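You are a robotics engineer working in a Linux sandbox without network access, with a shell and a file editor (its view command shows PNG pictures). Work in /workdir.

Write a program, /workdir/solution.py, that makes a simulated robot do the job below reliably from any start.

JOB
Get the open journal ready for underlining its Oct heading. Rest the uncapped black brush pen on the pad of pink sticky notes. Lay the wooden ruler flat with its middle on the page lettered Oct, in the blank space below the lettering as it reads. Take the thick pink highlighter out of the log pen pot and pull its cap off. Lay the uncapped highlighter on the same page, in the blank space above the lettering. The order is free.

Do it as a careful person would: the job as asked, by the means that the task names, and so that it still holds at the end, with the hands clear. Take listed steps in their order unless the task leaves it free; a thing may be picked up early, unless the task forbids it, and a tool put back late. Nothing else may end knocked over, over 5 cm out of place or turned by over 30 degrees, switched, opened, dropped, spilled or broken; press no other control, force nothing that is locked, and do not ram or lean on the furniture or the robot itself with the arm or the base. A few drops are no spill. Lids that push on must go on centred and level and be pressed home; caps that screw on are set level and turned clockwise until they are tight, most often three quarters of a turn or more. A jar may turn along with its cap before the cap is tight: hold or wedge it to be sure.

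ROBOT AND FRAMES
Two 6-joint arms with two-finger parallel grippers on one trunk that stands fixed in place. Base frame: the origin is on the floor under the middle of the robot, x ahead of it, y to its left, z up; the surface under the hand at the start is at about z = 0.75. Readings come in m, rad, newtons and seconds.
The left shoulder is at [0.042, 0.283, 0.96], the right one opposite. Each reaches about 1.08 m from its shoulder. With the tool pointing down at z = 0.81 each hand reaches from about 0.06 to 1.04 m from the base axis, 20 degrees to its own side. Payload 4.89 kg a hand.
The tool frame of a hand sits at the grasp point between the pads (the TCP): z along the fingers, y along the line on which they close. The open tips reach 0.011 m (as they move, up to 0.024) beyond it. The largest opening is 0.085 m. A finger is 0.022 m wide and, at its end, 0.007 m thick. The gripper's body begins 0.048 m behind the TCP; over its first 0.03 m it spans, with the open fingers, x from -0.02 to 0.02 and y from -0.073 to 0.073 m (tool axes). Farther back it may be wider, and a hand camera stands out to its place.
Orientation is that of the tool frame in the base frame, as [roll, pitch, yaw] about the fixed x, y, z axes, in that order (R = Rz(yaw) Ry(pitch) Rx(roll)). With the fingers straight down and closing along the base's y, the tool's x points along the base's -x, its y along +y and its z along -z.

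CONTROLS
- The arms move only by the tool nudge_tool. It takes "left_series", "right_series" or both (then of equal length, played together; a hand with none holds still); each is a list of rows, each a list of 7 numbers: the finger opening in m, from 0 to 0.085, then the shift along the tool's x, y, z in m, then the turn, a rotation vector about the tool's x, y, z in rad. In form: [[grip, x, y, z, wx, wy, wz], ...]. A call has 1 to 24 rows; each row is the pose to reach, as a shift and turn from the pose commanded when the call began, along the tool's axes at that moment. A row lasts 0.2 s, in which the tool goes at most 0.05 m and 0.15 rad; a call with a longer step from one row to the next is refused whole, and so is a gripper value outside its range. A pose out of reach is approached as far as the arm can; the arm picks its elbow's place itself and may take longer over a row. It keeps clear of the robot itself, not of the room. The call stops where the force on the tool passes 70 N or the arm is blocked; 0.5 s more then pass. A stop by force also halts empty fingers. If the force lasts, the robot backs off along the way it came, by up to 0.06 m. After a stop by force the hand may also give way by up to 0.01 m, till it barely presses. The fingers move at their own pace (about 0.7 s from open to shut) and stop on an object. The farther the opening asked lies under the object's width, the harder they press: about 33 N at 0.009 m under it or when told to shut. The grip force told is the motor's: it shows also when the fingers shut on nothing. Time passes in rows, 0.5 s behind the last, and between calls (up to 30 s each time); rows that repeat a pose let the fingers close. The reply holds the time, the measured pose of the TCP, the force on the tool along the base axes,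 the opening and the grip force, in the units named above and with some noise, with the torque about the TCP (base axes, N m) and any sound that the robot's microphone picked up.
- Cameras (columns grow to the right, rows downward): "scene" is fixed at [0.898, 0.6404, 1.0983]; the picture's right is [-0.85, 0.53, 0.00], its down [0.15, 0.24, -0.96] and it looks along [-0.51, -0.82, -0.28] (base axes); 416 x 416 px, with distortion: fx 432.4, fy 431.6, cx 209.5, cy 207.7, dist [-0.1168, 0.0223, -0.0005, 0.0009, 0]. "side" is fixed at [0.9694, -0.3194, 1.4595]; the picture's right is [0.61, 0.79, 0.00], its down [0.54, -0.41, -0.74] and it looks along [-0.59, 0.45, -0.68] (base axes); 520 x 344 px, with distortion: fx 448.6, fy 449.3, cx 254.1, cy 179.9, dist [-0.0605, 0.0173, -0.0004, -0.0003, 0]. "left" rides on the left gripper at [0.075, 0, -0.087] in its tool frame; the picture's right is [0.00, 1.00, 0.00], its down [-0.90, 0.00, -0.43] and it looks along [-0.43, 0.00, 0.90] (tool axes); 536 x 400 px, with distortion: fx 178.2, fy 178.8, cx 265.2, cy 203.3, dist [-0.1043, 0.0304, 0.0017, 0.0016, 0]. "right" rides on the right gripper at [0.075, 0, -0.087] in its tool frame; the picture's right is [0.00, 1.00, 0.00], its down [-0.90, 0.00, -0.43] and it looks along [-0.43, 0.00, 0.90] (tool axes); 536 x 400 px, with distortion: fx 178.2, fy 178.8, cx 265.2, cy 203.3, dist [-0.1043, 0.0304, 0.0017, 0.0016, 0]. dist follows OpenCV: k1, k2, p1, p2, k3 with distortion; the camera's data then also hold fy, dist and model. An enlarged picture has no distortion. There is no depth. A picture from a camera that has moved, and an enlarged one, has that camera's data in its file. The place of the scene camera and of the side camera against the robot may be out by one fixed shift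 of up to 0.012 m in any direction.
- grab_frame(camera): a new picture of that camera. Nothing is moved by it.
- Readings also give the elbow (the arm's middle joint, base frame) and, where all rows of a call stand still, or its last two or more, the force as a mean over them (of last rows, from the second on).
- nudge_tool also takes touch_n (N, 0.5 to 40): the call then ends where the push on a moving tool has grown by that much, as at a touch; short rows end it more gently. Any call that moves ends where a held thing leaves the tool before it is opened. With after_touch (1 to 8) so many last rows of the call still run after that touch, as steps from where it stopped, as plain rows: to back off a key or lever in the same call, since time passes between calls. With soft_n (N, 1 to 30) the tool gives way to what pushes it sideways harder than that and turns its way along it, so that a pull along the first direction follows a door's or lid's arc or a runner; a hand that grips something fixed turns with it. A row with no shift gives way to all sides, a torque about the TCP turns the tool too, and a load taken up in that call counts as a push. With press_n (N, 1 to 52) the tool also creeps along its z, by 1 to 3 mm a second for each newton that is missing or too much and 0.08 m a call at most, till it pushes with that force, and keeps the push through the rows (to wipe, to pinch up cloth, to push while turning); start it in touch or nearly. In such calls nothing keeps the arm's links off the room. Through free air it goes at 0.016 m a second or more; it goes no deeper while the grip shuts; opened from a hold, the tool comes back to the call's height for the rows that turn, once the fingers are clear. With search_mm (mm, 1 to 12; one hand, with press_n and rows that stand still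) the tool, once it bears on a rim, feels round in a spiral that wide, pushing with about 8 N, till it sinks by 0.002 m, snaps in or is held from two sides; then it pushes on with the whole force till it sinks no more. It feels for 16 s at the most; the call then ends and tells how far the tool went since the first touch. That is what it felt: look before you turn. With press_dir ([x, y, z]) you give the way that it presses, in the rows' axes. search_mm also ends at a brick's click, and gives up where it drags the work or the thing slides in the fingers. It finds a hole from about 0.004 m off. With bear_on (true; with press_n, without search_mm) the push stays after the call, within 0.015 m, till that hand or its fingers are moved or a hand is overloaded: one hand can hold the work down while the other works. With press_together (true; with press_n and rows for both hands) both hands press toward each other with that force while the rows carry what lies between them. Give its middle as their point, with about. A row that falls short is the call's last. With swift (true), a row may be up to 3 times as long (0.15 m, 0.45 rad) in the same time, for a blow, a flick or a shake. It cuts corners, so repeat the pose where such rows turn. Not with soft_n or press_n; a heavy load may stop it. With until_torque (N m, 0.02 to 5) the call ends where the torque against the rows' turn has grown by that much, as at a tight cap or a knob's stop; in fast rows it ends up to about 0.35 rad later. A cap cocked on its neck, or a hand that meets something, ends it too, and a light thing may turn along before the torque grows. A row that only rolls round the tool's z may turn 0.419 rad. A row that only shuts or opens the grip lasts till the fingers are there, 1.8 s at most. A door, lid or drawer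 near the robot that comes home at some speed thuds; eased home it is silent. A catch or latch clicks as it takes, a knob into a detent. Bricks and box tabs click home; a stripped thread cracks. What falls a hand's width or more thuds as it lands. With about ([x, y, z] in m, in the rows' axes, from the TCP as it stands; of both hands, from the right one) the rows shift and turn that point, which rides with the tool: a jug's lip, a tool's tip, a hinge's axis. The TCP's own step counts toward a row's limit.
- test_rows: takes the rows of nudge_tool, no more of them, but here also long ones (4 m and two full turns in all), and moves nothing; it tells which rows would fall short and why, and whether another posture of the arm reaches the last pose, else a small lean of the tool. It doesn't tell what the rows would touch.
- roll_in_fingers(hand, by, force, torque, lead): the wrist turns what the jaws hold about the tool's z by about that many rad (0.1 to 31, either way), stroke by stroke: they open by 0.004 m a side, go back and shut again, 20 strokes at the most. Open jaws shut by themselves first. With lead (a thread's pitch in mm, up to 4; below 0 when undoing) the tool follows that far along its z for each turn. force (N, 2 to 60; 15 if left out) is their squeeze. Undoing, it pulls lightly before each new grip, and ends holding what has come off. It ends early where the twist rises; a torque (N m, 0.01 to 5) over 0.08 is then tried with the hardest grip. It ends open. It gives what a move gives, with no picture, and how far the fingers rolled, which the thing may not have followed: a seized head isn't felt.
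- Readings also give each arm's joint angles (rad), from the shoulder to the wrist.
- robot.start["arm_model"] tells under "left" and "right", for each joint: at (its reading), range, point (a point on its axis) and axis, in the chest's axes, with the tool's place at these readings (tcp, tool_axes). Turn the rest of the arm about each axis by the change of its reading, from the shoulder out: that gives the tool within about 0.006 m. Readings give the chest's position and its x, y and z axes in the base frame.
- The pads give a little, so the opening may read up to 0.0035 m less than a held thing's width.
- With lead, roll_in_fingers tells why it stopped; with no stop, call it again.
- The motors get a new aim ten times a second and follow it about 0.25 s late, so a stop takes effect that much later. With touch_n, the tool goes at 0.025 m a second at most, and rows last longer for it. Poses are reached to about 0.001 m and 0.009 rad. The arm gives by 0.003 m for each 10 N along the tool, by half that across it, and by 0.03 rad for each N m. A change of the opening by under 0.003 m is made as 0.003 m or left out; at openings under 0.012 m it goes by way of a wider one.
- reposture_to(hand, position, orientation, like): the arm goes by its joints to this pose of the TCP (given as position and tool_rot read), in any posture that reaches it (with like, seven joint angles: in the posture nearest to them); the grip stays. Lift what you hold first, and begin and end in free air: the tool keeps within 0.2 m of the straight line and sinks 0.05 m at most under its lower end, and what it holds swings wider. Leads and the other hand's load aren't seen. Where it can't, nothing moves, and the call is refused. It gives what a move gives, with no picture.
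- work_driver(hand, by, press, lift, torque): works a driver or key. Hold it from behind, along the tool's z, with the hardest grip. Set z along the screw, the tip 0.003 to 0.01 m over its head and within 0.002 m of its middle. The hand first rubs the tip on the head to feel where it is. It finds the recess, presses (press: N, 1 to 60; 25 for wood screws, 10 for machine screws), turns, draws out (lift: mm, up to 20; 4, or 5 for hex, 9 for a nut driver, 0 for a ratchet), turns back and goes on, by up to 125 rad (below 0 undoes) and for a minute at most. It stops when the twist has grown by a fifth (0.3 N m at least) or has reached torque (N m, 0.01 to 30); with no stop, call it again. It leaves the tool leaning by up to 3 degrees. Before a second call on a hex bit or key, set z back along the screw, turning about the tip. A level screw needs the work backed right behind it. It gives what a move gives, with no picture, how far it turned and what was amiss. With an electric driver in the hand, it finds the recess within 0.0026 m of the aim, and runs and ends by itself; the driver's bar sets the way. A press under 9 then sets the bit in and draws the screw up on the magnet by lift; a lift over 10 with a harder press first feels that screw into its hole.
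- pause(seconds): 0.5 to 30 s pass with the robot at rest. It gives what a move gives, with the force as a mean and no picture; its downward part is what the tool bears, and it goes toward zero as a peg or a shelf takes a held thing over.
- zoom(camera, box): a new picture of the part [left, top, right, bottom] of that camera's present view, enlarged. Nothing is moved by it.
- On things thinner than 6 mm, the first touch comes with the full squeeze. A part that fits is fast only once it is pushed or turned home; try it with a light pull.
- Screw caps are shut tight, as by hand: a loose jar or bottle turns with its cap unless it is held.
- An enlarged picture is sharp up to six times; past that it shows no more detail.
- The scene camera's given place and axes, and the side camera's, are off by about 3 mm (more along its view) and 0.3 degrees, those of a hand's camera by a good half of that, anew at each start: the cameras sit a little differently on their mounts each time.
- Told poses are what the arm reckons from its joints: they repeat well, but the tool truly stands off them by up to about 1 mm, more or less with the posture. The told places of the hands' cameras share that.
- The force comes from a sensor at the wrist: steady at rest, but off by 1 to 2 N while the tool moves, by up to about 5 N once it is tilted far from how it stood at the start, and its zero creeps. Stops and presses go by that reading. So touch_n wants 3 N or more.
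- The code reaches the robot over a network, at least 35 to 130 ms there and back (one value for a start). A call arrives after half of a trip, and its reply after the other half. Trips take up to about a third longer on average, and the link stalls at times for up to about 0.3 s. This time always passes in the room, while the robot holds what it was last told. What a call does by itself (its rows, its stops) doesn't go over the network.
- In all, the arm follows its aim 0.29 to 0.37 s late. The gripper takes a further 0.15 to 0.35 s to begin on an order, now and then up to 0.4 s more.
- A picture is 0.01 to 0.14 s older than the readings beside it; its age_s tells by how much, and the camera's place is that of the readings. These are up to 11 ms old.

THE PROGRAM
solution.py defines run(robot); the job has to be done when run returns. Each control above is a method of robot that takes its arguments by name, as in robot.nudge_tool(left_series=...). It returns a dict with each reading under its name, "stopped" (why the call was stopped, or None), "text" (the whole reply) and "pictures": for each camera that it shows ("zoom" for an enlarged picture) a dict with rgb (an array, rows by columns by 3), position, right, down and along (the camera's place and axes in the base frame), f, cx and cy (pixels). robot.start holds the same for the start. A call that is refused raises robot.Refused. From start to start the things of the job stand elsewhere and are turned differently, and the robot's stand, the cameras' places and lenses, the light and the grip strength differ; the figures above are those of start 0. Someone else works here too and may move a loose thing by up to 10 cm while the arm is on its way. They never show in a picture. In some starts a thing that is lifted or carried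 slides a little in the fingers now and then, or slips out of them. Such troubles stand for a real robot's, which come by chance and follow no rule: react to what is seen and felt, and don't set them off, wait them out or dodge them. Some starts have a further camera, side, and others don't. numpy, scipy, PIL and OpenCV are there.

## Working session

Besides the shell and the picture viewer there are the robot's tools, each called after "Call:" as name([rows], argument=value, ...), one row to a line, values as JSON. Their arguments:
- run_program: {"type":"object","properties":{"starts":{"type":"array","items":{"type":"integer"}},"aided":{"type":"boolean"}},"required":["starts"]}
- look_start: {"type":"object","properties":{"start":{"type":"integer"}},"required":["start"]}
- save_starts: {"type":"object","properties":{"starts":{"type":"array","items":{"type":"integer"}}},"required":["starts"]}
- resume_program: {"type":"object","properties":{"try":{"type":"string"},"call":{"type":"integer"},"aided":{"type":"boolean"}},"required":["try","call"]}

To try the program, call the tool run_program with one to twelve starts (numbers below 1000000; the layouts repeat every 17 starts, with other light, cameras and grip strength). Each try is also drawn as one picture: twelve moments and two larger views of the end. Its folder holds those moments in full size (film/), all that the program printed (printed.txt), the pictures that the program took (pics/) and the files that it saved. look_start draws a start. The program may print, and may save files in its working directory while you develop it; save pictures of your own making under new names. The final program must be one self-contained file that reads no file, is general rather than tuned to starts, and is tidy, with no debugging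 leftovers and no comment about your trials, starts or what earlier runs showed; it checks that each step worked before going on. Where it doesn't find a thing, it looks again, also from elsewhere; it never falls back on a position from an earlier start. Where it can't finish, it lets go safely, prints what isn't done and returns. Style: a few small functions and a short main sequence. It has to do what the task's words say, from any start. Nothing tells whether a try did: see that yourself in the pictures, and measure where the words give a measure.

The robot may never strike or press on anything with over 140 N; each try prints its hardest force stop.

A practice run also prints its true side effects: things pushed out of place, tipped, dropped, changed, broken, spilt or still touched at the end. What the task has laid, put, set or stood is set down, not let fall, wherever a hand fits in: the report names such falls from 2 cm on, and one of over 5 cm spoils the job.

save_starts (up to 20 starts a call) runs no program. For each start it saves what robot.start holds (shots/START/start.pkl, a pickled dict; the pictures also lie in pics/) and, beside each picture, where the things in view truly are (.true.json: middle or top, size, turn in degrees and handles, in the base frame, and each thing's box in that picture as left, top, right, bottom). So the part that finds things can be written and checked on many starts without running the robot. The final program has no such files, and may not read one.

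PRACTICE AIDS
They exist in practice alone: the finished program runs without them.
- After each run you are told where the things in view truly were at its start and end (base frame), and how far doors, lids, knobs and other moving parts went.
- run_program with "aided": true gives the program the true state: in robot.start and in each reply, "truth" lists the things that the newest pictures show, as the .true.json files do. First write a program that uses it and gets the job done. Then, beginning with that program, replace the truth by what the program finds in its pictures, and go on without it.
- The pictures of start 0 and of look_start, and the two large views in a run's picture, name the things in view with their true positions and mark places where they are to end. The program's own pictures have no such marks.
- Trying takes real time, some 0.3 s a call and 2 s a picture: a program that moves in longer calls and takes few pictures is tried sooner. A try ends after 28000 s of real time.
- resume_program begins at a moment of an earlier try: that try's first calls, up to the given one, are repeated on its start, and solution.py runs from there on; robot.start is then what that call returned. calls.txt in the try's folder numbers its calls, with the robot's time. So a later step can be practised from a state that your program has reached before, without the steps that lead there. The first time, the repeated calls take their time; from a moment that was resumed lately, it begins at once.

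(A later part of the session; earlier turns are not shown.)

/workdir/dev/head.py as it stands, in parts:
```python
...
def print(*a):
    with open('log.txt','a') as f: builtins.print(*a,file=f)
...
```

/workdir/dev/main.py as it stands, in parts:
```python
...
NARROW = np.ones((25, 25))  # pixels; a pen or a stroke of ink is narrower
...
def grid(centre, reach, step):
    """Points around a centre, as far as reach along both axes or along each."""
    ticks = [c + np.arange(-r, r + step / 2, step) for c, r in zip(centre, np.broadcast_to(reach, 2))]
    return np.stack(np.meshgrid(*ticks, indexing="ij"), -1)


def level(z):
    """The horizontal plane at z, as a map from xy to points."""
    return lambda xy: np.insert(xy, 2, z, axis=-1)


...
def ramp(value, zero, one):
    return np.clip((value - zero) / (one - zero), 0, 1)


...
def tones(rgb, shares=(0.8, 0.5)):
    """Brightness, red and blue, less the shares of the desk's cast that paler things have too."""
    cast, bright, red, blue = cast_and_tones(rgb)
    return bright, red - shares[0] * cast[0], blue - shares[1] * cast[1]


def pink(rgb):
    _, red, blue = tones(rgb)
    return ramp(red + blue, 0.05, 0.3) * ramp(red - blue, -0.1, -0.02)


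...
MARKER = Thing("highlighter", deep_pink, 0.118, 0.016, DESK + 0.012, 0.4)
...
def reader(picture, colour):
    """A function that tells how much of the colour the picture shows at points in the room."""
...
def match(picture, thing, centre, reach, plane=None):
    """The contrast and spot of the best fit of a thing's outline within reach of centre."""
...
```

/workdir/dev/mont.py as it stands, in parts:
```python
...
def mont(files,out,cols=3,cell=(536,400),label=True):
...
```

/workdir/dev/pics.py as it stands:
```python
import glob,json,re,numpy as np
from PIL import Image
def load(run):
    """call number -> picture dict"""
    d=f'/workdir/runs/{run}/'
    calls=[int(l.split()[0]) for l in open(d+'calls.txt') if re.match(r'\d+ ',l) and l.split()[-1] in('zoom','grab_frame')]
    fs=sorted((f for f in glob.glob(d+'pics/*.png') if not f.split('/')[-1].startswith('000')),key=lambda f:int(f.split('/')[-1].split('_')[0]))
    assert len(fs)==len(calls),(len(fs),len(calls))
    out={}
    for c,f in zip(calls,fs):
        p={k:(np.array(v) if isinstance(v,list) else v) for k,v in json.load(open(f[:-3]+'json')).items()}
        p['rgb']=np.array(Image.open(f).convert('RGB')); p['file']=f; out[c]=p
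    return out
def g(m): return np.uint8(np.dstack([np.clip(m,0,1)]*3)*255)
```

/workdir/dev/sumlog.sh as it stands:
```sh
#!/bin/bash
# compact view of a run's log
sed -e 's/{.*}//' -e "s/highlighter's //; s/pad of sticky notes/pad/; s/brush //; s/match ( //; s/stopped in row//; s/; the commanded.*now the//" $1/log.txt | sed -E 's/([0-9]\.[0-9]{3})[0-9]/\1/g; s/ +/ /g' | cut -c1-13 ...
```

Call:
run_program(starts=[4,6,7,8,12,13], aided=true)

```text
start 4: the program ran to its end; ended at 297 s after 158 calls; force stops 0; side effects: none; picture: runs/017_start4/film.png
truly, at the start (base frame, m): purple-ink brush pen middle [0.578, -0.008, 0.761], turned -1.0 degrees; sticky notes middle [0.401, -0.338, 0.755], turned 132.0 degrees; ruler middle [0.407, 0.141, 0.751], turned 86.0 degrees; october page foot space top [0.542, 0.08, 0.757], turned -90.0 degrees; pink highlighter middle [0.68, -0.022, 0.818], turned 77.0 degrees; october page heading space top [0.678, 0.08, 0.757], turned -90.0 degrees; pink highlighter cap middle [0.675, -0.015, 0.866], turned 77.0 degrees; tracker page fold middle [0.606, 0.191, 0.766], turned to -0.6 degrees (shut 0.0, open 60.0); tracker page fold middle [0.606, 0.167, 0.764], turned to 0.0 degrees (shut 0.0, open 60.0); striped planet sticker middle [0.521, 0.179, 0.766], turned -90.0 degrees; tracker page middle [0.606, 0.155, 0.761], turned to -0.3 degrees (shut 0.0, open 124.0); tracker page fold middle [0.606, 0.231, 0.763], turned to 0.8 degrees (shut 0.0, open 60.0); earth sticker middle [0.625, 0.246, 0.762], turned -90.0 degrees; journal cover middle [0.605, 0.223, 0.753], turned to -0.0 degrees (shut 179.0, open 0.0); tracker page fold middle [0.606, 0.272, 0.759], turned to 0.9 degrees (shut 0.0,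 open 60.0); october page middle [0.605, 0.079, 0.757], turned to -0.0 degrees (shut 0.0, open 178.0)
truly, at the end (base frame, m): purple-ink brush pen middle [0.4, -0.334, 0.765], turned 0.0 degrees; sticky notes middle [0.401, -0.338, 0.755], turned 132.0 degrees; ruler middle [0.543, 0.05, 0.759], turned 91.0 degrees; october page foot space top [0.542, 0.08, 0.757], turned -90.0 degrees; pink highlighter middle [0.677, 0.066, 0.765], turned -180.0 degrees; october page heading space top [0.678, 0.08, 0.757], turned -90.0 degrees; washi tape roll middle [0.535, 0.468, 0.757], turned -20.0 degrees; thermal printer power switch middle [0.625, -0.449, 0.805], slid to 0.0 (shut 0.0, open 0.01); print key middle [0.627, -0.43, 0.802], slid to -0.0 (shut 0.0, open 0.002); thermal printer design dial middle [0.629, -0.402, 0.807], turned to -0.0 degrees (shut -45.0, open 45.0); sticker pack end flap middle [0.535, 0.366, 0.759], turned to -0.0 degrees (shut 0.0, open 178.0); cupcake sticker middle [0.558, 0.398, 0.759], turned -94.0 degrees; sticker sheet fold middle [0.541, 0.365, 0.758], turned to 0.9 degrees (shut 0.0, open 70.0); cherry sticker middle [0.536, 0.356, 0.758], turned -94.0 degrees; gold tassel middle [0.503, 0.345, 0.751], turned -70.0 degrees; cheesecake sticker middle [0.557, 0.368, 0.759], turned -94.0 degrees
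truly, parts that move: tracker page fold turns from 0 (shut) to 60 (open) degrees: -0.6 at the start, -0.6 to -0.6 on the way, -0.6 at the end; tracker page fold turns from 0 (shut) to 60 (open) degrees: 0 at the start, 0 to 0 on the way, 0 at the end; tracker page turns from 0 (shut) to 124 (open) degrees: -0.3 at the start, -16.9 to -0.3 on the way, -16.9 at the end; tracker page fold turns from 0 (shut) to 60 (open) degrees: 0.8 at the start, 0.8 to 0.9 on the way, 0.9 at the end; journal cover turns from 179 (shut) to 0 (open) degrees: -0 at the start, -0 to -0 on the way, -0 at the end; tracker page fold turns from 0 (shut) to 60 (open) degrees: 0.9 at the start, 0.9 to 0.9 on the way, 0.9 at the end; october page turns from 0 (shut) to 178 (open) degrees: -0 at the start, -0 to -0 on the way, -0 at the end; desk lamp head turns from 0 (shut) to 60 (open) degrees: 0 at the start, 0 to 0 on the way, 0 at the end
Done.

start 6: the program ran to its end; ended at 251 s after 141 calls; force stops 0; side effects: none; picture: runs/017_start6/film.png
truly, at the start (base frame, m): purple-ink brush pen middle [0.628, -0.008, 0.761], turned -1.0 degrees; sticky notes middle [0.333, -0.18, 0.755], turned -140.0 degrees; ruler middle [0.43, 0.084, 0.751], turned -89.0 degrees; october page foot space top [0.592, 0.08, 0.757], turned -90.0 degrees; pink highlighter middle [0.73, -0.023, 0.818], turned 77.0 degrees; october page heading space top [0.728, 0.08, 0.757], turned -90.0 degrees; pink highlighter cap middle [0.725, -0.015, 0.866], turned 77.0 degrees; striped planet sticker middle [0.571, 0.179, 0.766], turned -90.0 degrees; pencil middle [0.61, -0.25, 0.754], turned -12.0 degrees; thermal printer design dial middle [0.679, -0.402, 0.807], turned to -0.0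 degrees (shut -45.0, open 45.0); purple pen cap middle [0.601, -0.162, 0.755], turned 32.0 degrees; print key middle [0.677, -0.43, 0.802], slid to -0.0 (shut 0.0, open 0.002); tracker page fold middle [0.656, 0.191, 0.766], turned to -0.6 degrees (shut 0.0, open 60.0); tracker page fold middle [0.656, 0.167, 0.764], turned to 0.0 degrees (shut 0.0, open 60.0); tracker page fold middle [0.656, 0.231, 0.763], turned to 0.8 degrees (shut 0.0, open 60.0); tracker page middle [0.656, 0.155, 0.761], turned to -0.3 degrees (shut 0.0, open 124.0)
truly, at the end (base frame, m): purple-ink brush pen middle [0.331, -0.175, 0.765], turned 0.0 degrees; sticky notes middle [0.333, -0.18, 0.755], turned -140.0 degrees; ruler middle [0.591, 0.052, 0.76], turned -90.0 degrees; october page foot space top [0.593, 0.079, 0.757], turned -90.0 degrees; pink highlighter middle [0.726, 0.083, 0.765], turned -180.0 degrees; october page heading space top [0.729, 0.08, 0.757], turned -90.0 degrees; washi tape roll middle [0.585, 0.468, 0.757], turned -20.0 degrees; sticker pack end flap middle [0.585, 0.366, 0.759], turned to -0.0 degrees (shut 0.0, open 178.0); gold tassel middle [0.553, 0.345, 0.751], turned -70.0 degrees; sticker sheet fold middle [0.591, 0.365, 0.758], turned to 0.9 degrees (shut 0.0, open 70.0); thermal printer power switch middle [0.675, -0.449, 0.805], slid to 0.0 (shut 0.0, open 0.01); cupcake sticker middle [0.608, 0.398, 0.759], turned -94.0 degrees; print key middle [0.677, -0.43, 0.802], slid to -0.0 (shut 0.0, open 0.002); thermal printer design dial middle [0.679, -0.402, 0.807], turned to -0.0 degrees (shut -45.0, open 45.0); cheesecake sticker middle [0.607, 0.368, 0.759], turned -94.0 degrees; sticker sheet fold middle [0.622, 0.363, 0.758], turned to 1.7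 degrees (shut 0.0, open 70.0)
truly, parts that move: thermal printer design dial turns from -45 (shut) to 45 (open) degrees: -0 at the start, -0 to -0 on the way, -0 at the end; print key slides from 0 (shut) to 2 (open) mm: -0 at the start, -0 to -0 on the way, -0 at the end; tracker page fold turns from 0 (shut) to 60 (open) degrees: -0.6 at the start, -0.6 to -0.6 on the way, -0.6 at the end; tracker page fold turns from 0 (shut) to 60 (open) degrees: 0 at the start, 0 to 0 on the way, 0 at the end; tracker page fold turns from 0 (shut) to 60 (open) degrees: 0.8 at the start, 0.8 to 0.8 on the way, 0.8 at the end; tracker page turns from 0 (shut) to 124 (open) degrees: -0.3 at the start, -23.6 to -0.3 on the way, -16.1 at the end; journal cover turns from 179 (shut) to 0 (open) degrees: -0 at the start, -0 to -0 on the way, -0 at the end; tracker page fold turns from 0 (shut) to 60 (open) degrees: 0.9 at the start, 0.9 to 0.9 on the way, 0.9 at the end
Done.

start 7: the program ran to its end; ended at 388 s after 279 calls; force stops 0; side effects: none; picture: runs/017_start7/film.png
truly, at the start (base frame, m): purple-ink brush pen middle [0.628, 0.042, 0.761], turned -1.0 degrees; sticky notes middle [0.384, -0.28, 0.755], turned 175.0 degrees; ruler middle [0.402, 0.128, 0.751], turned -113.0 degrees; october page foot space top [0.592, 0.13, 0.757], turned -90.0 degrees; pink highlighter middle [0.73, 0.027, 0.818], turned 77.0 degrees; october page heading space top [0.728, 0.13, 0.757], turned -90.0 degrees; striped planet sticker middle [0.571, 0.229, 0.766], turned -90.0 degrees; tracker page fold middle [0.656, 0.241, 0.766], turned to -0.6 degrees (shut 0.0, open 60.0); tracker page fold middle [0.656, 0.217, 0.764], turned to 0.0 degrees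 (shut 0.0, open 60.0); tracker page fold middle [0.656, 0.281, 0.763], turned to 0.8 degrees (shut 0.0, open 60.0); tracker page middle [0.656, 0.205, 0.761], turned to -0.3 degrees (shut 0.0, open 124.0); pink highlighter cap middle [0.725, 0.035, 0.866], turned 77.0 degrees; earth sticker middle [0.675, 0.296, 0.762], turned -90.0 degrees; thermal printer design dial middle [0.679, -0.352, 0.807], turned to -0.0 degrees (shut -45.0, open 45.0); journal cover middle [0.655, 0.273, 0.753], turned to -0.0 degrees (shut 179.0, open 0.0); tracker page fold middle [0.656, 0.322, 0.759], turned to 0.9 degrees (shut 0.0, open 60.0)
truly, at the end (base frame, m): purple-ink brush pen middle [0.387, -0.276, 0.765], turned -1.0 degrees; sticky notes middle [0.384, -0.28, 0.755], turned 175.0 degrees; ruler middle [0.593, 0.105, 0.759], turned -90.0 degrees; october page foot space top [0.592, 0.13, 0.757], turned -90.0 degrees; pink highlighter middle [0.46, 0.129, 0.758], turned 5.0 degrees; october page heading space top [0.728, 0.13, 0.757], turned -90.0 degrees; gold tassel middle [0.553, 0.395, 0.751], turned -70.0 degrees; sticker pack end flap middle [0.585, 0.416, 0.759], turned to -0.0 degrees (shut 0.0, open 178.0); sticker sheet fold middle [0.591, 0.415, 0.758], turned to 0.9 degrees (shut 0.0, open 70.0); washi tape roll middle [0.585, 0.518, 0.757], turned -20.0 degrees; cupcake sticker middle [0.608, 0.448, 0.759], turned -94.0 degrees; cheesecake sticker middle [0.607, 0.418, 0.759], turned -94.0 degrees; thermal printer power switch middle [0.675, -0.399, 0.805], slid to 0.0 (shut 0.0, open 0.01); macaron sticker middle [0.612, 0.379, 0.759], turned -91.0 degrees; sticker sheet fold middle [0.622, 0.413, 0.758], turned to 1.7 degrees (shut 0.0, open 70.0); sticker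 book cover middle [0.62, 0.395, 0.757], turned to -0.0 degrees (shut 0.0, open 175.0)
truly, parts that move: tracker page fold turns from 0 (shut) to 60 (open) degrees: -0.6 at the start, -0.6 to -0.6 on the way, -0.6 at the end; tracker page fold turns from 0 (shut) to 60 (open) degrees: 0 at the start, 0 to 0 on the way, 0 at the end; tracker page fold turns from 0 (shut) to 60 (open) degrees: 0.8 at the start, 0.8 to 0.8 on the way, 0.8 at the end; tracker page turns from 0 (shut) to 124 (open) degrees: -0.3 at the start, -24.9 to -0.3 on the way, -23.1 at the end; thermal printer design dial turns from -45 (shut) to 45 (open) degrees: -0 at the start, -0 to -0 on the way, -0 at the end; journal cover turns from 179 (shut) to 0 (open) degrees: -0 at the start, -0 to -0 on the way, -0 at the end; tracker page fold turns from 0 (shut) to 60 (open) degrees: 0.9 at the start, 0.9 to 0.9 on the way, 0.9 at the end; october page turns from 0 (shut) to 178 (open) degrees: -0 at the start, -0 to -0 on the way, -0 at the end
Not done: lay_highlighter: the highlighter was not found

start 8: the program ran to its end; ended at 216 s after 123 calls; force stops 0; side effects: none; picture: runs/017_start8/film.png
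truly, at the start (base frame, m): purple-ink brush pen middle [0.628, -0.008, 0.761], turned -1.0 degrees; sticky notes middle [0.358, -0.04, 0.755], turned 114.0 degrees; ruler middle [0.392, 0.165, 0.751], turned -122.0 degrees; october page foot space top [0.592, 0.08, 0.757], turned -90.0 degrees; pink highlighter middle [0.73, -0.023, 0.818], turned 77.0 degrees; october page heading space top [0.728, 0.08, 0.757], turned -90.0 degrees; thermal printer design dial middle [0.679, -0.402, 0.807], turned to -0.0 degrees (shut -45.0, open 45.0); pencil middle [0.61, -0.25, 0.754], turned -12.0 degrees; tracker page fold middle [0.656, 0.231, 0.763], turned to 0.8 degrees (shut 0.0, open 60.0); striped planet sticker middle [0.571, 0.179, 0.766], turned -90.0 degrees; tracker page fold middle [0.656, 0.191, 0.766], turned to -0.6 degrees (shut 0.0, open 60.0); earth sticker middle [0.675, 0.246, 0.762], turned -90.0 degrees; tracker page fold middle [0.656, 0.272, 0.759], turned to 0.9 degrees (shut 0.0, open 60.0); tracker page fold middle [0.656, 0.167, 0.764], turned to 0.0 degrees (shut 0.0, open 60.0); journal cover middle [0.655, 0.223, 0.753], turned to -0.0 degrees (shut 179.0, open 0.0); macaron sticker middle [0.612, 0.329, 0.759], turned -91.0 degrees
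truly, at the end (base frame, m): purple-ink brush pen middle [0.353, -0.045, 0.765], turned 124.0 degrees; sticky notes middle [0.358, -0.04, 0.755], turned 114.0 degrees; ruler middle [0.589, 0.056, 0.759], turned -91.0 degrees; october page foot space top [0.592, 0.08, 0.757], turned -90.0 degrees; pink highlighter middle [0.725, 0.083, 0.765], turned 180.0 degrees; october page heading space top [0.728, 0.08, 0.757], turned -90.0 degrees; washi tape roll middle [0.585, 0.468, 0.757], turned -20.0 degrees; sticker pack end flap middle [0.585, 0.366, 0.759], turned to -0.0 degrees (shut 0.0, open 178.0); gold tassel middle [0.553, 0.345, 0.751], turned -70.0 degrees; sticker sheet fold middle [0.591, 0.365, 0.758], turned to 0.9 degrees (shut 0.0, open 70.0); cupcake sticker middle [0.608, 0.398, 0.759], turned -94.0 degrees; thermal printer design dial middle [0.679, -0.402, 0.807], turned to -0.0 degrees (shut -45.0, open 45.0); cheesecake sticker middle [0.607, 0.368, 0.759], turned -94.0 degrees; orange star sticker middle [0.611, 0.527, 0.75], turned -97.0 degrees; sticker sheet fold middle [0.622, 0.363, 0.758], turned to 1.7 degrees (shut 0.0, open 70.0); macaron sticker middle [0.612, 0.329, 0.759], turned -91.0 degrees
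truly, parts that move: thermal printer design dial turns from -45 (shut) to 45 (open) degrees: -0 at the start, -0 to -0 on the way, -0 at the end; tracker page fold turns from 0 (shut) to 60 (open) degrees: 0.8 at the start, 0.8 to 0.9 on the way, 0.9 at the end; tracker page fold turns from 0 (shut) to 60 (open) degrees: -0.6 at the start, -0.6 to -0.6 on the way, -0.6 at the end; tracker page fold turns from 0 (shut) to 60 (open) degrees: 0.9 at the start, 0.9 to 0.9 on the way, 0.9 at the end; tracker page fold turns from 0 (shut) to 60 (open) degrees: 0 at the start, 0 to 0 on the way, 0 at the end; journal cover turns from 179 (shut) to 0 (open) degrees: -0 at the start, -0 to -0 on the way, -0 at the end; tracker page turns from 0 (shut) to 124 (open) degrees: -0.3 at the start, -28.1 to -0.3 on the way, -21.6 at the end; sticker pack end flap turns from 0 (shut) to 178 (open) degrees: -0 at the start, -0 to -0 on the way, -0 at the end
Done.

start 12: the program ran to its end; ended at 271 s after 147 calls; force stops 0; side effects: none; picture: runs/017_start12/film.png
truly, at the start (base frame, m): purple-ink brush pen middle [0.628, 0.092, 0.761], turned -1.0 degrees; sticky notes middle [0.279, -0.211, 0.755], turned -27.0 degrees; ruler middle [0.349, 0.082, 0.751], turned 124.0 degrees; october page foot space top [0.592, 0.18, 0.757], turned -90.0 degrees; pink highlighter middle [0.73, 0.078, 0.818], turned 77.0 degrees; october page heading space top [0.728, 0.18, 0.757], turned -90.0 degrees; striped planet sticker middle [0.571, 0.279, 0.766], turned -90.0 degrees; pink highlighter cap middle [0.725, 0.085, 0.866], turned 77.0 degrees; tracker page fold middle [0.656, 0.267, 0.764], turned to 0.0 degrees (shut 0.0, open 60.0); tracker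 page fold middle [0.656, 0.291, 0.766], turned to -0.6 degrees (shut 0.0, open 60.0); tracker page middle [0.656, 0.255, 0.761], turned to -0.3 degrees (shut 0.0, open 124.0); pencil middle [0.61, -0.15, 0.754], turned -12.0 degrees; thermal printer design dial middle [0.679, -0.302, 0.807], turned to -0.0 degrees (shut -45.0, open 45.0); tracker page fold middle [0.656, 0.331, 0.763], turned to 0.8 degrees (shut 0.0, open 60.0); journal cover middle [0.655, 0.323, 0.753], turned to -0.0 degrees (shut 179.0, open 0.0); october page middle [0.655, 0.179, 0.757], turned to -0.0 degrees (shut 0.0, open 178.0)
truly, at the end (base frame, m): purple-ink brush pen middle [0.277, -0.209, 0.765], turned -1.0 degrees; sticky notes middle [0.279, -0.211, 0.755], turned -27.0 degrees; ruler middle [0.592, 0.157, 0.76], turned 90.0 degrees; october page foot space top [0.592, 0.18, 0.757], turned -90.0 degrees; pink highlighter middle [0.728, 0.184, 0.765], turned -180.0 degrees; october page heading space top [0.728, 0.18, 0.757], turned -90.0 degrees; gold tassel middle [0.553, 0.445, 0.751], turned -70.0 degrees; sticker pack end flap middle [0.585, 0.466, 0.759], turned to -0.0 degrees (shut 0.0, open 178.0); sticker sheet fold middle [0.591, 0.465, 0.758], turned to 0.9 degrees (shut 0.0, open 70.0); cheesecake sticker middle [0.607, 0.468, 0.759], turned -94.0 degrees; macaron sticker middle [0.612, 0.429, 0.759], turned -91.0 degrees; sticker book cover middle [0.62, 0.445, 0.757], turned to -0.0 degrees (shut 0.0, open 175.0); washi tape roll middle [0.585, 0.568, 0.757], turned -20.0 degrees; coral sunburst sticker middle [0.569, 0.306, 0.758], turned -90.0 degrees; sticker book middle [0.62, 0.445, 0.753], turned -94.0 degrees; thermal printer power switch middle [0.675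, -0.349, 0.805], slid to 0.0 (shut 0.0, open 0.01)
truly, parts that move: tracker page fold turns from 0 (shut) to 60 (open) degrees: 0 at the start, 0 to 0 on the way, 0 at the end; tracker page fold turns from 0 (shut) to 60 (open) degrees: -0.6 at the start, -0.6 to -0.6 on the way, -0.6 at the end; tracker page turns from 0 (shut) to 124 (open) degrees: -0.3 at the start, -16.9 to -0.3 on the way, -16.9 at the end; thermal printer design dial turns from -45 (shut) to 45 (open) degrees: -0 at the start, -0 to -0 on the way, -0 at the end; tracker page fold turns from 0 (shut) to 60 (open) degrees: 0.8 at the start, 0.8 to 0.8 on the way, 0.8 at the end; journal cover turns from 179 (shut) to 0 (open) degrees: -0 at the start, -0 to -0 on the way, -0 at the end; october page turns from 0 (shut) to 178 (open) degrees: -0 at the start, -0 to -0 on the way, -0 at the end; print key slides from 0 (shut) to 2 (open) mm: -0 at the start, -0 to -0 on the way, -0 at the end
Done.

start 13: the program ran to its end; ended at 223 s after 122 calls; force stops 0; side effects: none; picture: runs/017_start13/film.png
truly, at the start (base frame, m): purple-ink brush pen middle [0.628, -0.008, 0.761], turned -1.0 degrees; sticky notes middle [0.485, -0.362, 0.755], turned 72.0 degrees; ruler middle [0.33, 0.133, 0.751], turned 52.0 degrees; october page foot space top [0.592, 0.08, 0.757], turned -90.0 degrees; pink highlighter middle [0.73, -0.023, 0.818], turned 77.0 degrees; october page heading space top [0.728, 0.08, 0.757], turned -90.0 degrees; striped planet sticker middle [0.571, 0.179, 0.766], turned -90.0 degrees; pencil middle [0.61, -0.25, 0.754], turned -12.0 degrees; thermal printer design dial middle [0.679, -0.402, 0.807], turned to -0.0 degrees (shut -45.0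, open 45.0); tracker page fold middle [0.656, 0.231, 0.763], turned to 0.8 degrees (shut 0.0, open 60.0); tracker page fold middle [0.656, 0.191, 0.766], turned to -0.6 degrees (shut 0.0, open 60.0); macaron sticker middle [0.612, 0.329, 0.759], turned -91.0 degrees; tracker page fold middle [0.656, 0.272, 0.759], turned to 0.9 degrees (shut 0.0, open 60.0); gold tassel middle [0.553, 0.345, 0.751], turned -70.0 degrees; purple pen cap middle [0.601, -0.162, 0.755], turned 32.0 degrees; earth sticker middle [0.675, 0.246, 0.762], turned -90.0 degrees
truly, at the end (base frame, m): purple-ink brush pen middle [0.484, -0.359, 0.765], turned -1.0 degrees; sticky notes middle [0.485, -0.362, 0.755], turned 72.0 degrees; ruler middle [0.591, 0.056, 0.759], turned 90.0 degrees; october page foot space top [0.592, 0.08, 0.757], turned -90.0 degrees; pink highlighter middle [0.729, 0.086, 0.765], turned -179.0 degrees; october page heading space top [0.728, 0.08, 0.757], turned -90.0 degrees; washi tape roll middle [0.585, 0.468, 0.757], turned -20.0 degrees; sticker pack end flap middle [0.585, 0.366, 0.759], turned to -0.0 degrees (shut 0.0, open 178.0); gold tassel middle [0.553, 0.345, 0.751], turned -70.0 degrees; sticker sheet fold middle [0.591, 0.365, 0.758], turned to 0.9 degrees (shut 0.0, open 70.0); cupcake sticker middle [0.608, 0.398, 0.759], turned -94.0 degrees; thermal printer design dial middle [0.679, -0.402, 0.807], turned to -0.0 degrees (shut -45.0, open 45.0); cheesecake sticker middle [0.607, 0.368, 0.759], turned -94.0 degrees; sticker sheet fold middle [0.622, 0.363, 0.758], turned to 1.7 degrees (shut 0.0, open 70.0); macaron sticker middle [0.612, 0.329, 0.759], turned -91.0 degrees; sticker book cover middle [0.62, 0.345, 0.757], turned to -0.0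 degrees (shut 0.0, open 175.0)
truly, parts that move: thermal printer design dial turns from -45 (shut) to 45 (open) degrees: -0 at the start, -0 to -0 on the way, -0 at the end; tracker page fold turns from 0 (shut) to 60 (open) degrees: 0.8 at the start, 0.8 to 0.8 on the way, 0.8 at the end; tracker page fold turns from 0 (shut) to 60 (open) degrees: -0.6 at the start, -0.6 to -0.6 on the way, -0.6 at the end; tracker page fold turns from 0 (shut) to 60 (open) degrees: 0.9 at the start, 0.9 to 0.9 on the way, 0.9 at the end; tracker page fold turns from 0 (shut) to 60 (open) degrees: 0 at the start, 0 to 0 on the way, 0 at the end; tracker page turns from 0 (shut) to 124 (open) degrees: -0.3 at the start, -27.2 to -0.3 on the way, -24 at the end; journal cover turns from 179 (shut) to 0 (open) degrees: -0 at the start, -0 to -0 on the way, -0 at the end; print key slides from 0 (shut) to 2 (open) mm: -0 at the start, -0 to -0 on the way, -0 at the end
Done.
```

```bash
cd /workdir/dev; ./sumlog.sh ../runs/017_start7 | grep -v "0.290 0.250" | awk '/lay_ruler/{f=1} f' | head -70
```

```text
 108.0 #062 lay_ruler () -> True 
 110.6 #064 journal [ 0.656 0.201 -1.572] 0.120) -> (0.768 [ 0.656 0.202 -1.572]) 
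 110.6 #064 find_space ( (0.073 -0.070)) -> [ 0.729 0.131 -1.572] 
 110.6 #064 raised_pink (( ) (0.550 0) 0.420) -> ([0.727 0.024 0.845]) 
 115.2 #067 raised_pink (( ) [0.727 0.024 0.845] 0.150) -> ([0.727 0.026 0.848]) 
 115.2 #067 match_upright (( ) [0.727 0.026 0.848]) -> (0.687 [ 0.723 0.034 0.882 -0.239 -0.102]) 
 119.6 #069 find_free_spot () -> [ 0.408 0.111 -1.570] 
 130.3 #074 grip right 0.017 32.7 [0.722, 0.035, 0.881] [0.7, -0.2, 0.7]
 131.8 #075 carry ( right highlighter) -> True 
 131.8 #075 draw_from_pot ( [ 0.723 0.034 0.882 -0.239 -0.102]) -> True 
 138.2 #077 carry ( right highlighter) -> True 
 147.7 #080 carry ( right highlighter) -> True 
 147.7 #081 highlighter (0 0) 0.025 ) -> (0.516 [ 0.002 -0.005 0.050]) 
 152.8 #084 grip left 0.016 33.7 [0.402, 0.120, 0.829] [1.9, -0.2, 1.2]
 152.8 #084 take_barrel ( [ 0.408 0.120 0.829 -0.785 0. -1.570]) -> None 
 158.3 #085 HEARD pop
 158.3 #085 pull_apart () -> True 
 158.3 #085 uncap ( [ 0.408 0.111 -1.570]) -> True 
 160.1 #086 STOP 5 (left hand): the held thing left the tool [0.464, 0.121, 0.826] [0.412, 0.010, 0.921]
 160.1 #086 carry ( left highlighter) -> False 
 170.1 #089 carry ( right cap) -> True 
 177.8 #093 set_down ( right 0.750) -> True 
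 183.0 #096 journal [ 0.656 0.202 -1.572] 0.120) -> (0.773 [0.656 0.201 1.571]) 
 183.0 #096 find_space ( (0.073 -0.070)) -> [ 0.729 0.131 -1.570] 
 185.3 #098 highlighter [ 0.464 0.121 -1.534] 0.120) -> (0.287 [ 0.464 0.127 -1.545]) 
 186.4 #100 highlighter [ 0.464 0.127 -1.545] 0.120) -> (0.263 [ 0.465 0.127 -1.540]) 
 189.5 #102 highlighter [0.742 0.070 1.488] 0.120) -> (0.031 [ 0.621 -0.047 1.297]) 
 192.3 #104 highlighter [0.633 0.397 1.100] 0.120) -> (0.365 [0.635 0.400 1.105]) 
 193.3 #106 highlighter [0.635 0.400 1.105] 0.120) -> (0.371 [0.635 0.400 1.108]) 
 202.7 #114 highlighter [ 0.465 0.127 -1.532] 0.120) -> (0.291 [ 0.464 0.128 -1.538 ]) 
 203.8 #116 highlighter [ 0.464 0.128 -1.538 ] 0.120) -> (0.302 [ 0.464 0.128 -1.538]) 
 215.2 #124 highlighter [0.632 0.398 1.097] 0.120) -> (0.362 [ 0.671 0.398 -1.242]) 
 216.2 #126 highlighter [ 0.671 0.398 -1.242] 0.120) -> (0.372 [0.635 0.400 1.107]) 
 219.0 #128 highlighter [ 0.460 0.125 -1.473] 0.120) -> (0.258 [ 0.464 0.126 -1.548]) 
 227.1 #136 highlighter [ 0.658 0.334 -0.293] 0.120) -> (0.365 [0.635 0.399 1.106]) 
 228.3 #138 highlighter [0.635 0.399 1.106] 0.120) -> (0.374 [0.635 0.400 1.110]) 
 228.3 #138 lay_highlighter RAISED NotDone('the highlighter was not found')
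 231.2 #140 top of the cap [0.407 0.111 0.001] 0.040) -> (0.730 [0.405 0.111 0.334 ]) 
 232.1 #142 top of the cap [0.405 0.111 0.334 ] 0.040) -> (0.753 [ 0.406 0.111 -0.312]) 
 232.1 #142 cap [ 0.406 0.111 -0.312] 0.020) -> (0.417 [ 0.412 0.110 -0.201]) 
 232.1 #142 cap_stands () -> True 
 232.1 #142 stand_cap () -> False 
 234.9 #144 pad [ 0.387 -0.281 1.473] 0.120) -> (0.944 [ 0.387 -0.281 1.471]) 
 235.9 #146 pen [ 0.390 -0.281 -1.577] 0.120) -> (0.727 [ 0.389 -0.282 -1.576 ]) 
 235.9 #146 rest_pen () -> False 
 238.8 #148 journal [0.656 0.201 1.571] 0.120) -> (0.766 [ 0.656 0.201 -1.572]) 
 238.8 #148 find_space ( (-0.063 -0.070)) -> [ 0.593 0.131 -1.572] 
 240.5 #150 ruler [ 0.593 0.103 -1.571] 0.120) -> (0.712 [ 0.593 0.103 -1.575]) 
 240.5 #150 lay_ruler () -> False 
 242.3 #152 journal [ 0.656 0.201 -1.572] 0.120) -> (0.771 [ 0.656 0.202 -1.571]) 
 242.3 #152 find_space ( (0.073 -0.070)) -> [ 0.729 0.132 -1.571] 
 244.6 #154 highlighter [ 0.464 0.121 -1.534] 0.120) -> (0.304 [ 0.464 0.128 -1.542]) 
 245.6 #156 highlighter [ 0.464 0.128 -1.542] 0.120) -> (0.274 [ 0.464 0.127 -1.539 ]) 
 249.0 #158 highlighter [ 0.658 0.334 -0.293] 0.120) -> (0.366 [0.635 0.400 1.104]) 
 250.3 #160 highlighter [0.635 0.400 1.104] 0.120) -> (0.369 [0.635 0.401 1.113]) 
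 259.4 #168 highlighter [ 0.465 0.126 -1.541] 0.120) -> (0.297 [ 0.464 0.128 -1.540]) 
 260.4 #170 highlighter [ 0.464 0.128 -1.540] 0.120) -> (0.280 [ 0.464 0.128 -1.538]) 
 270.0 #178 highlighter [0.632 0.398 1.087] 0.120) -> (0.365 [0.635 0.400 1.103]) 
 271.1 #180 highlighter [0.635 0.400 1.103] 0.120) -> (0.367 [0.635 0.400 1.113]) 
 272.3 #182 highlighter [ 0.655 0.348 -0.042] 0.120) -> (0.379 [0.633 0.399 1.076]) 
 273.5 #184 highlighter [0.633 0.399 1.076] 0.120) -> (0.383 [0.633 0.400 1.083]) 
 279.9 #190 lay_highlighter RAISED NotDone('the highlighter was not found')
 284.5 #192 top of the cap [0.407 0.111 0.001] 0.040) -> (0.579 [ 0.406 0.110 -1.651]) 
 285.5 #194 top of the cap [ 0.406 0.110 -1.651] 0.040) -> (0.845 [0.405 0.110 1.868]) 
 285.5 #194 cap [0.405 0.110 1.868] 0.020) -> (0.472 [ 0.401 0.114 -0.613]) 
 285.5 #194 cap_stands () -> True 
 285.5 #194 stand_cap () -> False 
 288.3 #196 pad [ 0.387 -0.281 1.471] 0.120) -> (0.942 [ 0.387 -0.281 1.474]) 
 289.4 #198 pen [ 0.389 -0.282 -1.576 ] 0.120) -> (0.750 [ 0.389 -0.282 -1.570]) 
 289.4 #198 rest_pen () -> False 
```

View /workdir/runs/017_start7/film.png

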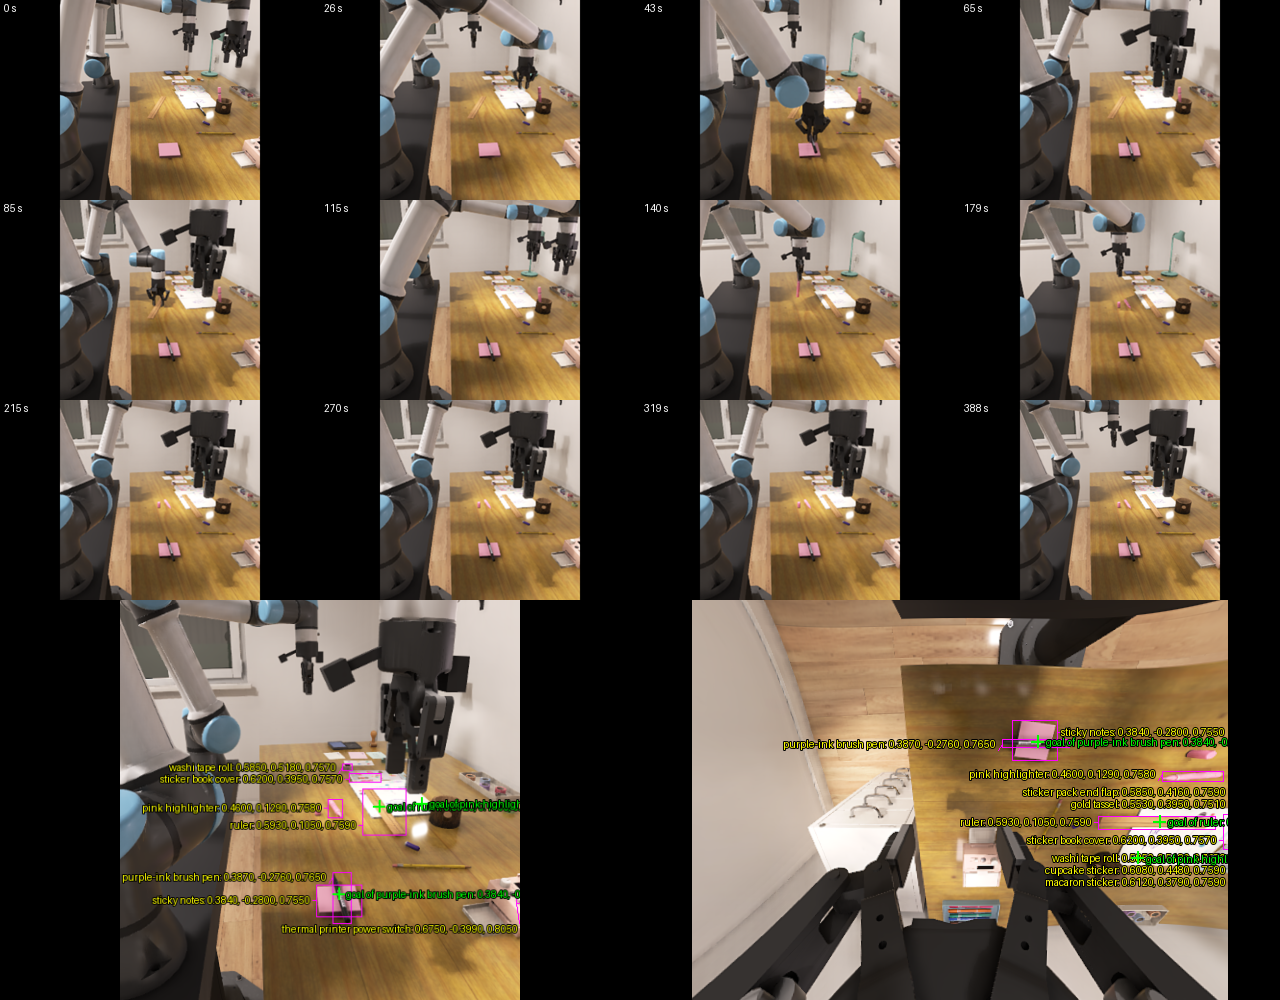

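```bash
cd /workdir/dev; cat > t2.py <<'EOF'
from pics import *; from main import *; from mont import mont
np.set_printoptions(precision=2,suppress=True,linewidth=200)
ims=[]
def crop(p,c,f,r=0.09):
    pl=level(0.762)(grid(c,(r*0.75,r),0.0005))
    if f is None: return np.uint8(np.dstack([reader(p,lambda im,i=i:im[...,i].astype(float))(pl) for i in range(3)]))
    return g(reader(p,f)(pl))
for run,n,c in (('017_start7',98,(0.464,0.127)),('017_start7',104,(0.635,0.4)),('016_start9',102,(0.728,0.083)),('016_start2',102,(0.732,0.083))):
    p=load(run)[n]
    ims+=[crop(p,c,f) for f in (None,deep_pink,pink,pink_on_desk)]
    pl=level(0.762)(np.array([[c[0]+t,c[1]] for t in np.linspace(-.014,.014,15)]))
    for i in range(3): print(reader(p,lambda im:tones(im)[i])(pl))
mont(ims,'v.png',4,(360,270))
EOF
python3 t2.py
```

```text
[5.2  5.25 5.54 5.55 5.52 5.45 5.54 5.55 5.5  5.32 4.73 4.92 5.14 5.23 5.29]
[0.34 0.35 0.26 0.19 0.09 0.15 0.2  0.3  0.4  0.46 0.53 0.33 0.29 0.27 0.25]
[-0.53 -0.24  0.05  0.07  0.04  0.06  0.09  0.11  0.13  0.06 -0.33 -0.59 -0.64 -0.65 -0.66]
[5.39 5.39 5.39 5.38 5.38 5.38 5.38 5.38 5.38 5.38 5.37 5.37 5.37 5.37 5.37]
[0.06 0.06 0.06 0.06 0.06 0.06 0.06 0.06 0.06 0.06 0.06 0.06 0.06 0.06 0.06]
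[-0.01 -0.01 -0.   -0.   -0.01 -0.01 -0.   -0.   -0.   -0.01 -0.   -0.   -0.   -0.    0.  ]
[5.27 5.23 5.21 5.15 5.3  5.45 5.43 5.36 5.3  5.14 4.99 4.67 4.37 4.75 4.98]
[0.05 0.05 0.09 0.33 0.46 0.38 0.39 0.49 0.53 0.58 0.52 0.35 0.16 0.08 0.07]
[-0.04 -0.04 -0.03  0.09  0.17  0.13  0.14  0.18  0.19  0.19  0.14  0.05 -0.03 -0.05 -0.05]
[5.44 5.43 5.45 5.41 5.53 5.56 5.55 5.49 5.41 5.26 4.95 4.53 4.56 5.14 5.28]
[0.07 0.08 0.17 0.41 0.46 0.38 0.39 0.52 0.56 0.57 0.51 0.3  0.13 0.09 0.09]
[-0.11 -0.11 -0.07  0.04  0.09  0.08  0.08  0.1   0.11  0.1   0.06 -0.05 -0.14 -0.12 -0.13]
```

View /workdir/dev/v.png

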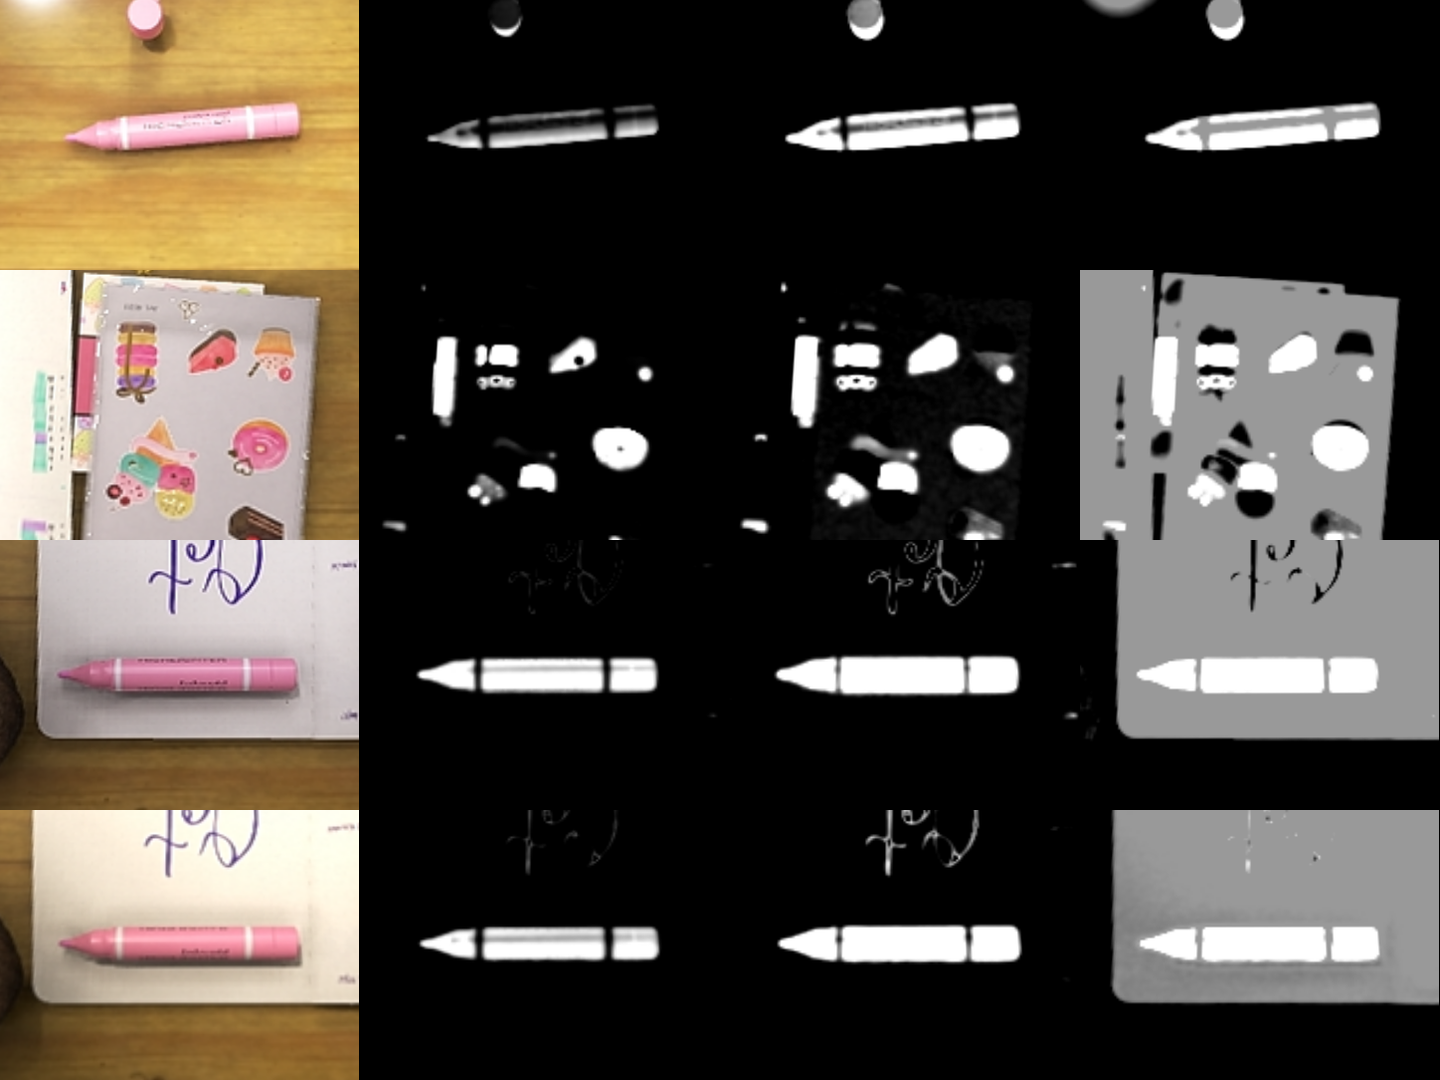

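```bash
cd /workdir/dev; cat > t2.py <<'EOF'
from pics import *; from main import *; from mont import mont
np.set_printoptions(precision=3,suppress=True,linewidth=200)
def closed(k): return lambda im: cv2.morphologyEx(pink(im),cv2.MORPH_CLOSE,np.ones((k,k)))
def both(im):
    _, red, blue = tones(im)
    pale = ramp(blue, -0.3, -0.1) * ramp(red - blue, -0.2, -0.08)
    return np.maximum(pink(im), np.minimum(0.8*cv2.morphologyEx(pale, cv2.MORPH_TOPHAT, NARROW), cv2.dilate(pink(im),NARROW)))
def gain(p,k):
    q=dict(p); q['rgb']=np.uint8(np.clip(p['rgb']*k,0,255)); return q
for run,n,c in (('017_start7',98,(0.464,0.127)),('017_start7',104,(0.635,0.4)),('017_start7',182,(0.635,0.4)),('016_start9',102,(0.728,0.083)),('016_start2',102,(0.732,0.083)),('017_start7',144,(0.387,-0.281))):
    p=load(run)[n]
    for k in (1.0,1.12):
        print(run,n,k,[round(float(match(gain(p,k),MARKER._replace(colour=f),c,0.12)[0]),2) for f in (deep_pink,pink,closed(7),closed(11),both,pink_on_desk)])
EOF
python3 t2.py
```

```text
017_start7 98 1.0 [0.29, 0.64, 0.85, 0.86, 0.8, 0.71]
017_start7 98 1.12 [0.23, 0.43, 0.63, 0.68, 0.76, 0.62]
017_start7 104 1.0 [0.37, 0.39, 0.42, 0.41, 0.4, 0.3]
017_start7 104 1.12 [0.36, 0.39, 0.41, 0.43, 0.39, 0.29]
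017_start7 182 1.0 [0.38, 0.39, 0.43, 0.43, 0.39, 0.3]
017_start7 182 1.12 [0.38, 0.39, 0.42, 0.43, 0.38, 0.3]
016_start9 102 1.0 [0.81, 0.85, 0.86, 0.86, 0.85, 0.35]
016_start9 102 1.12 [0.8, 0.85, 0.86, 0.86, 0.85, 0.35]
016_start2 102 1.0 [0.76, 0.88, 0.89, 0.89, 0.84, 0.39]
016_start2 102 1.12 [0.66, 0.87, 0.89, 0.89, 0.84, 0.37]
017_start7 144 1.0 [0.21, 0.29, 0.25, 0.22, 0.32, 0.3]
017_start7 144 1.12 [0.21, 0.29, 0.25, 0.22, 0.32, 0.3]
```

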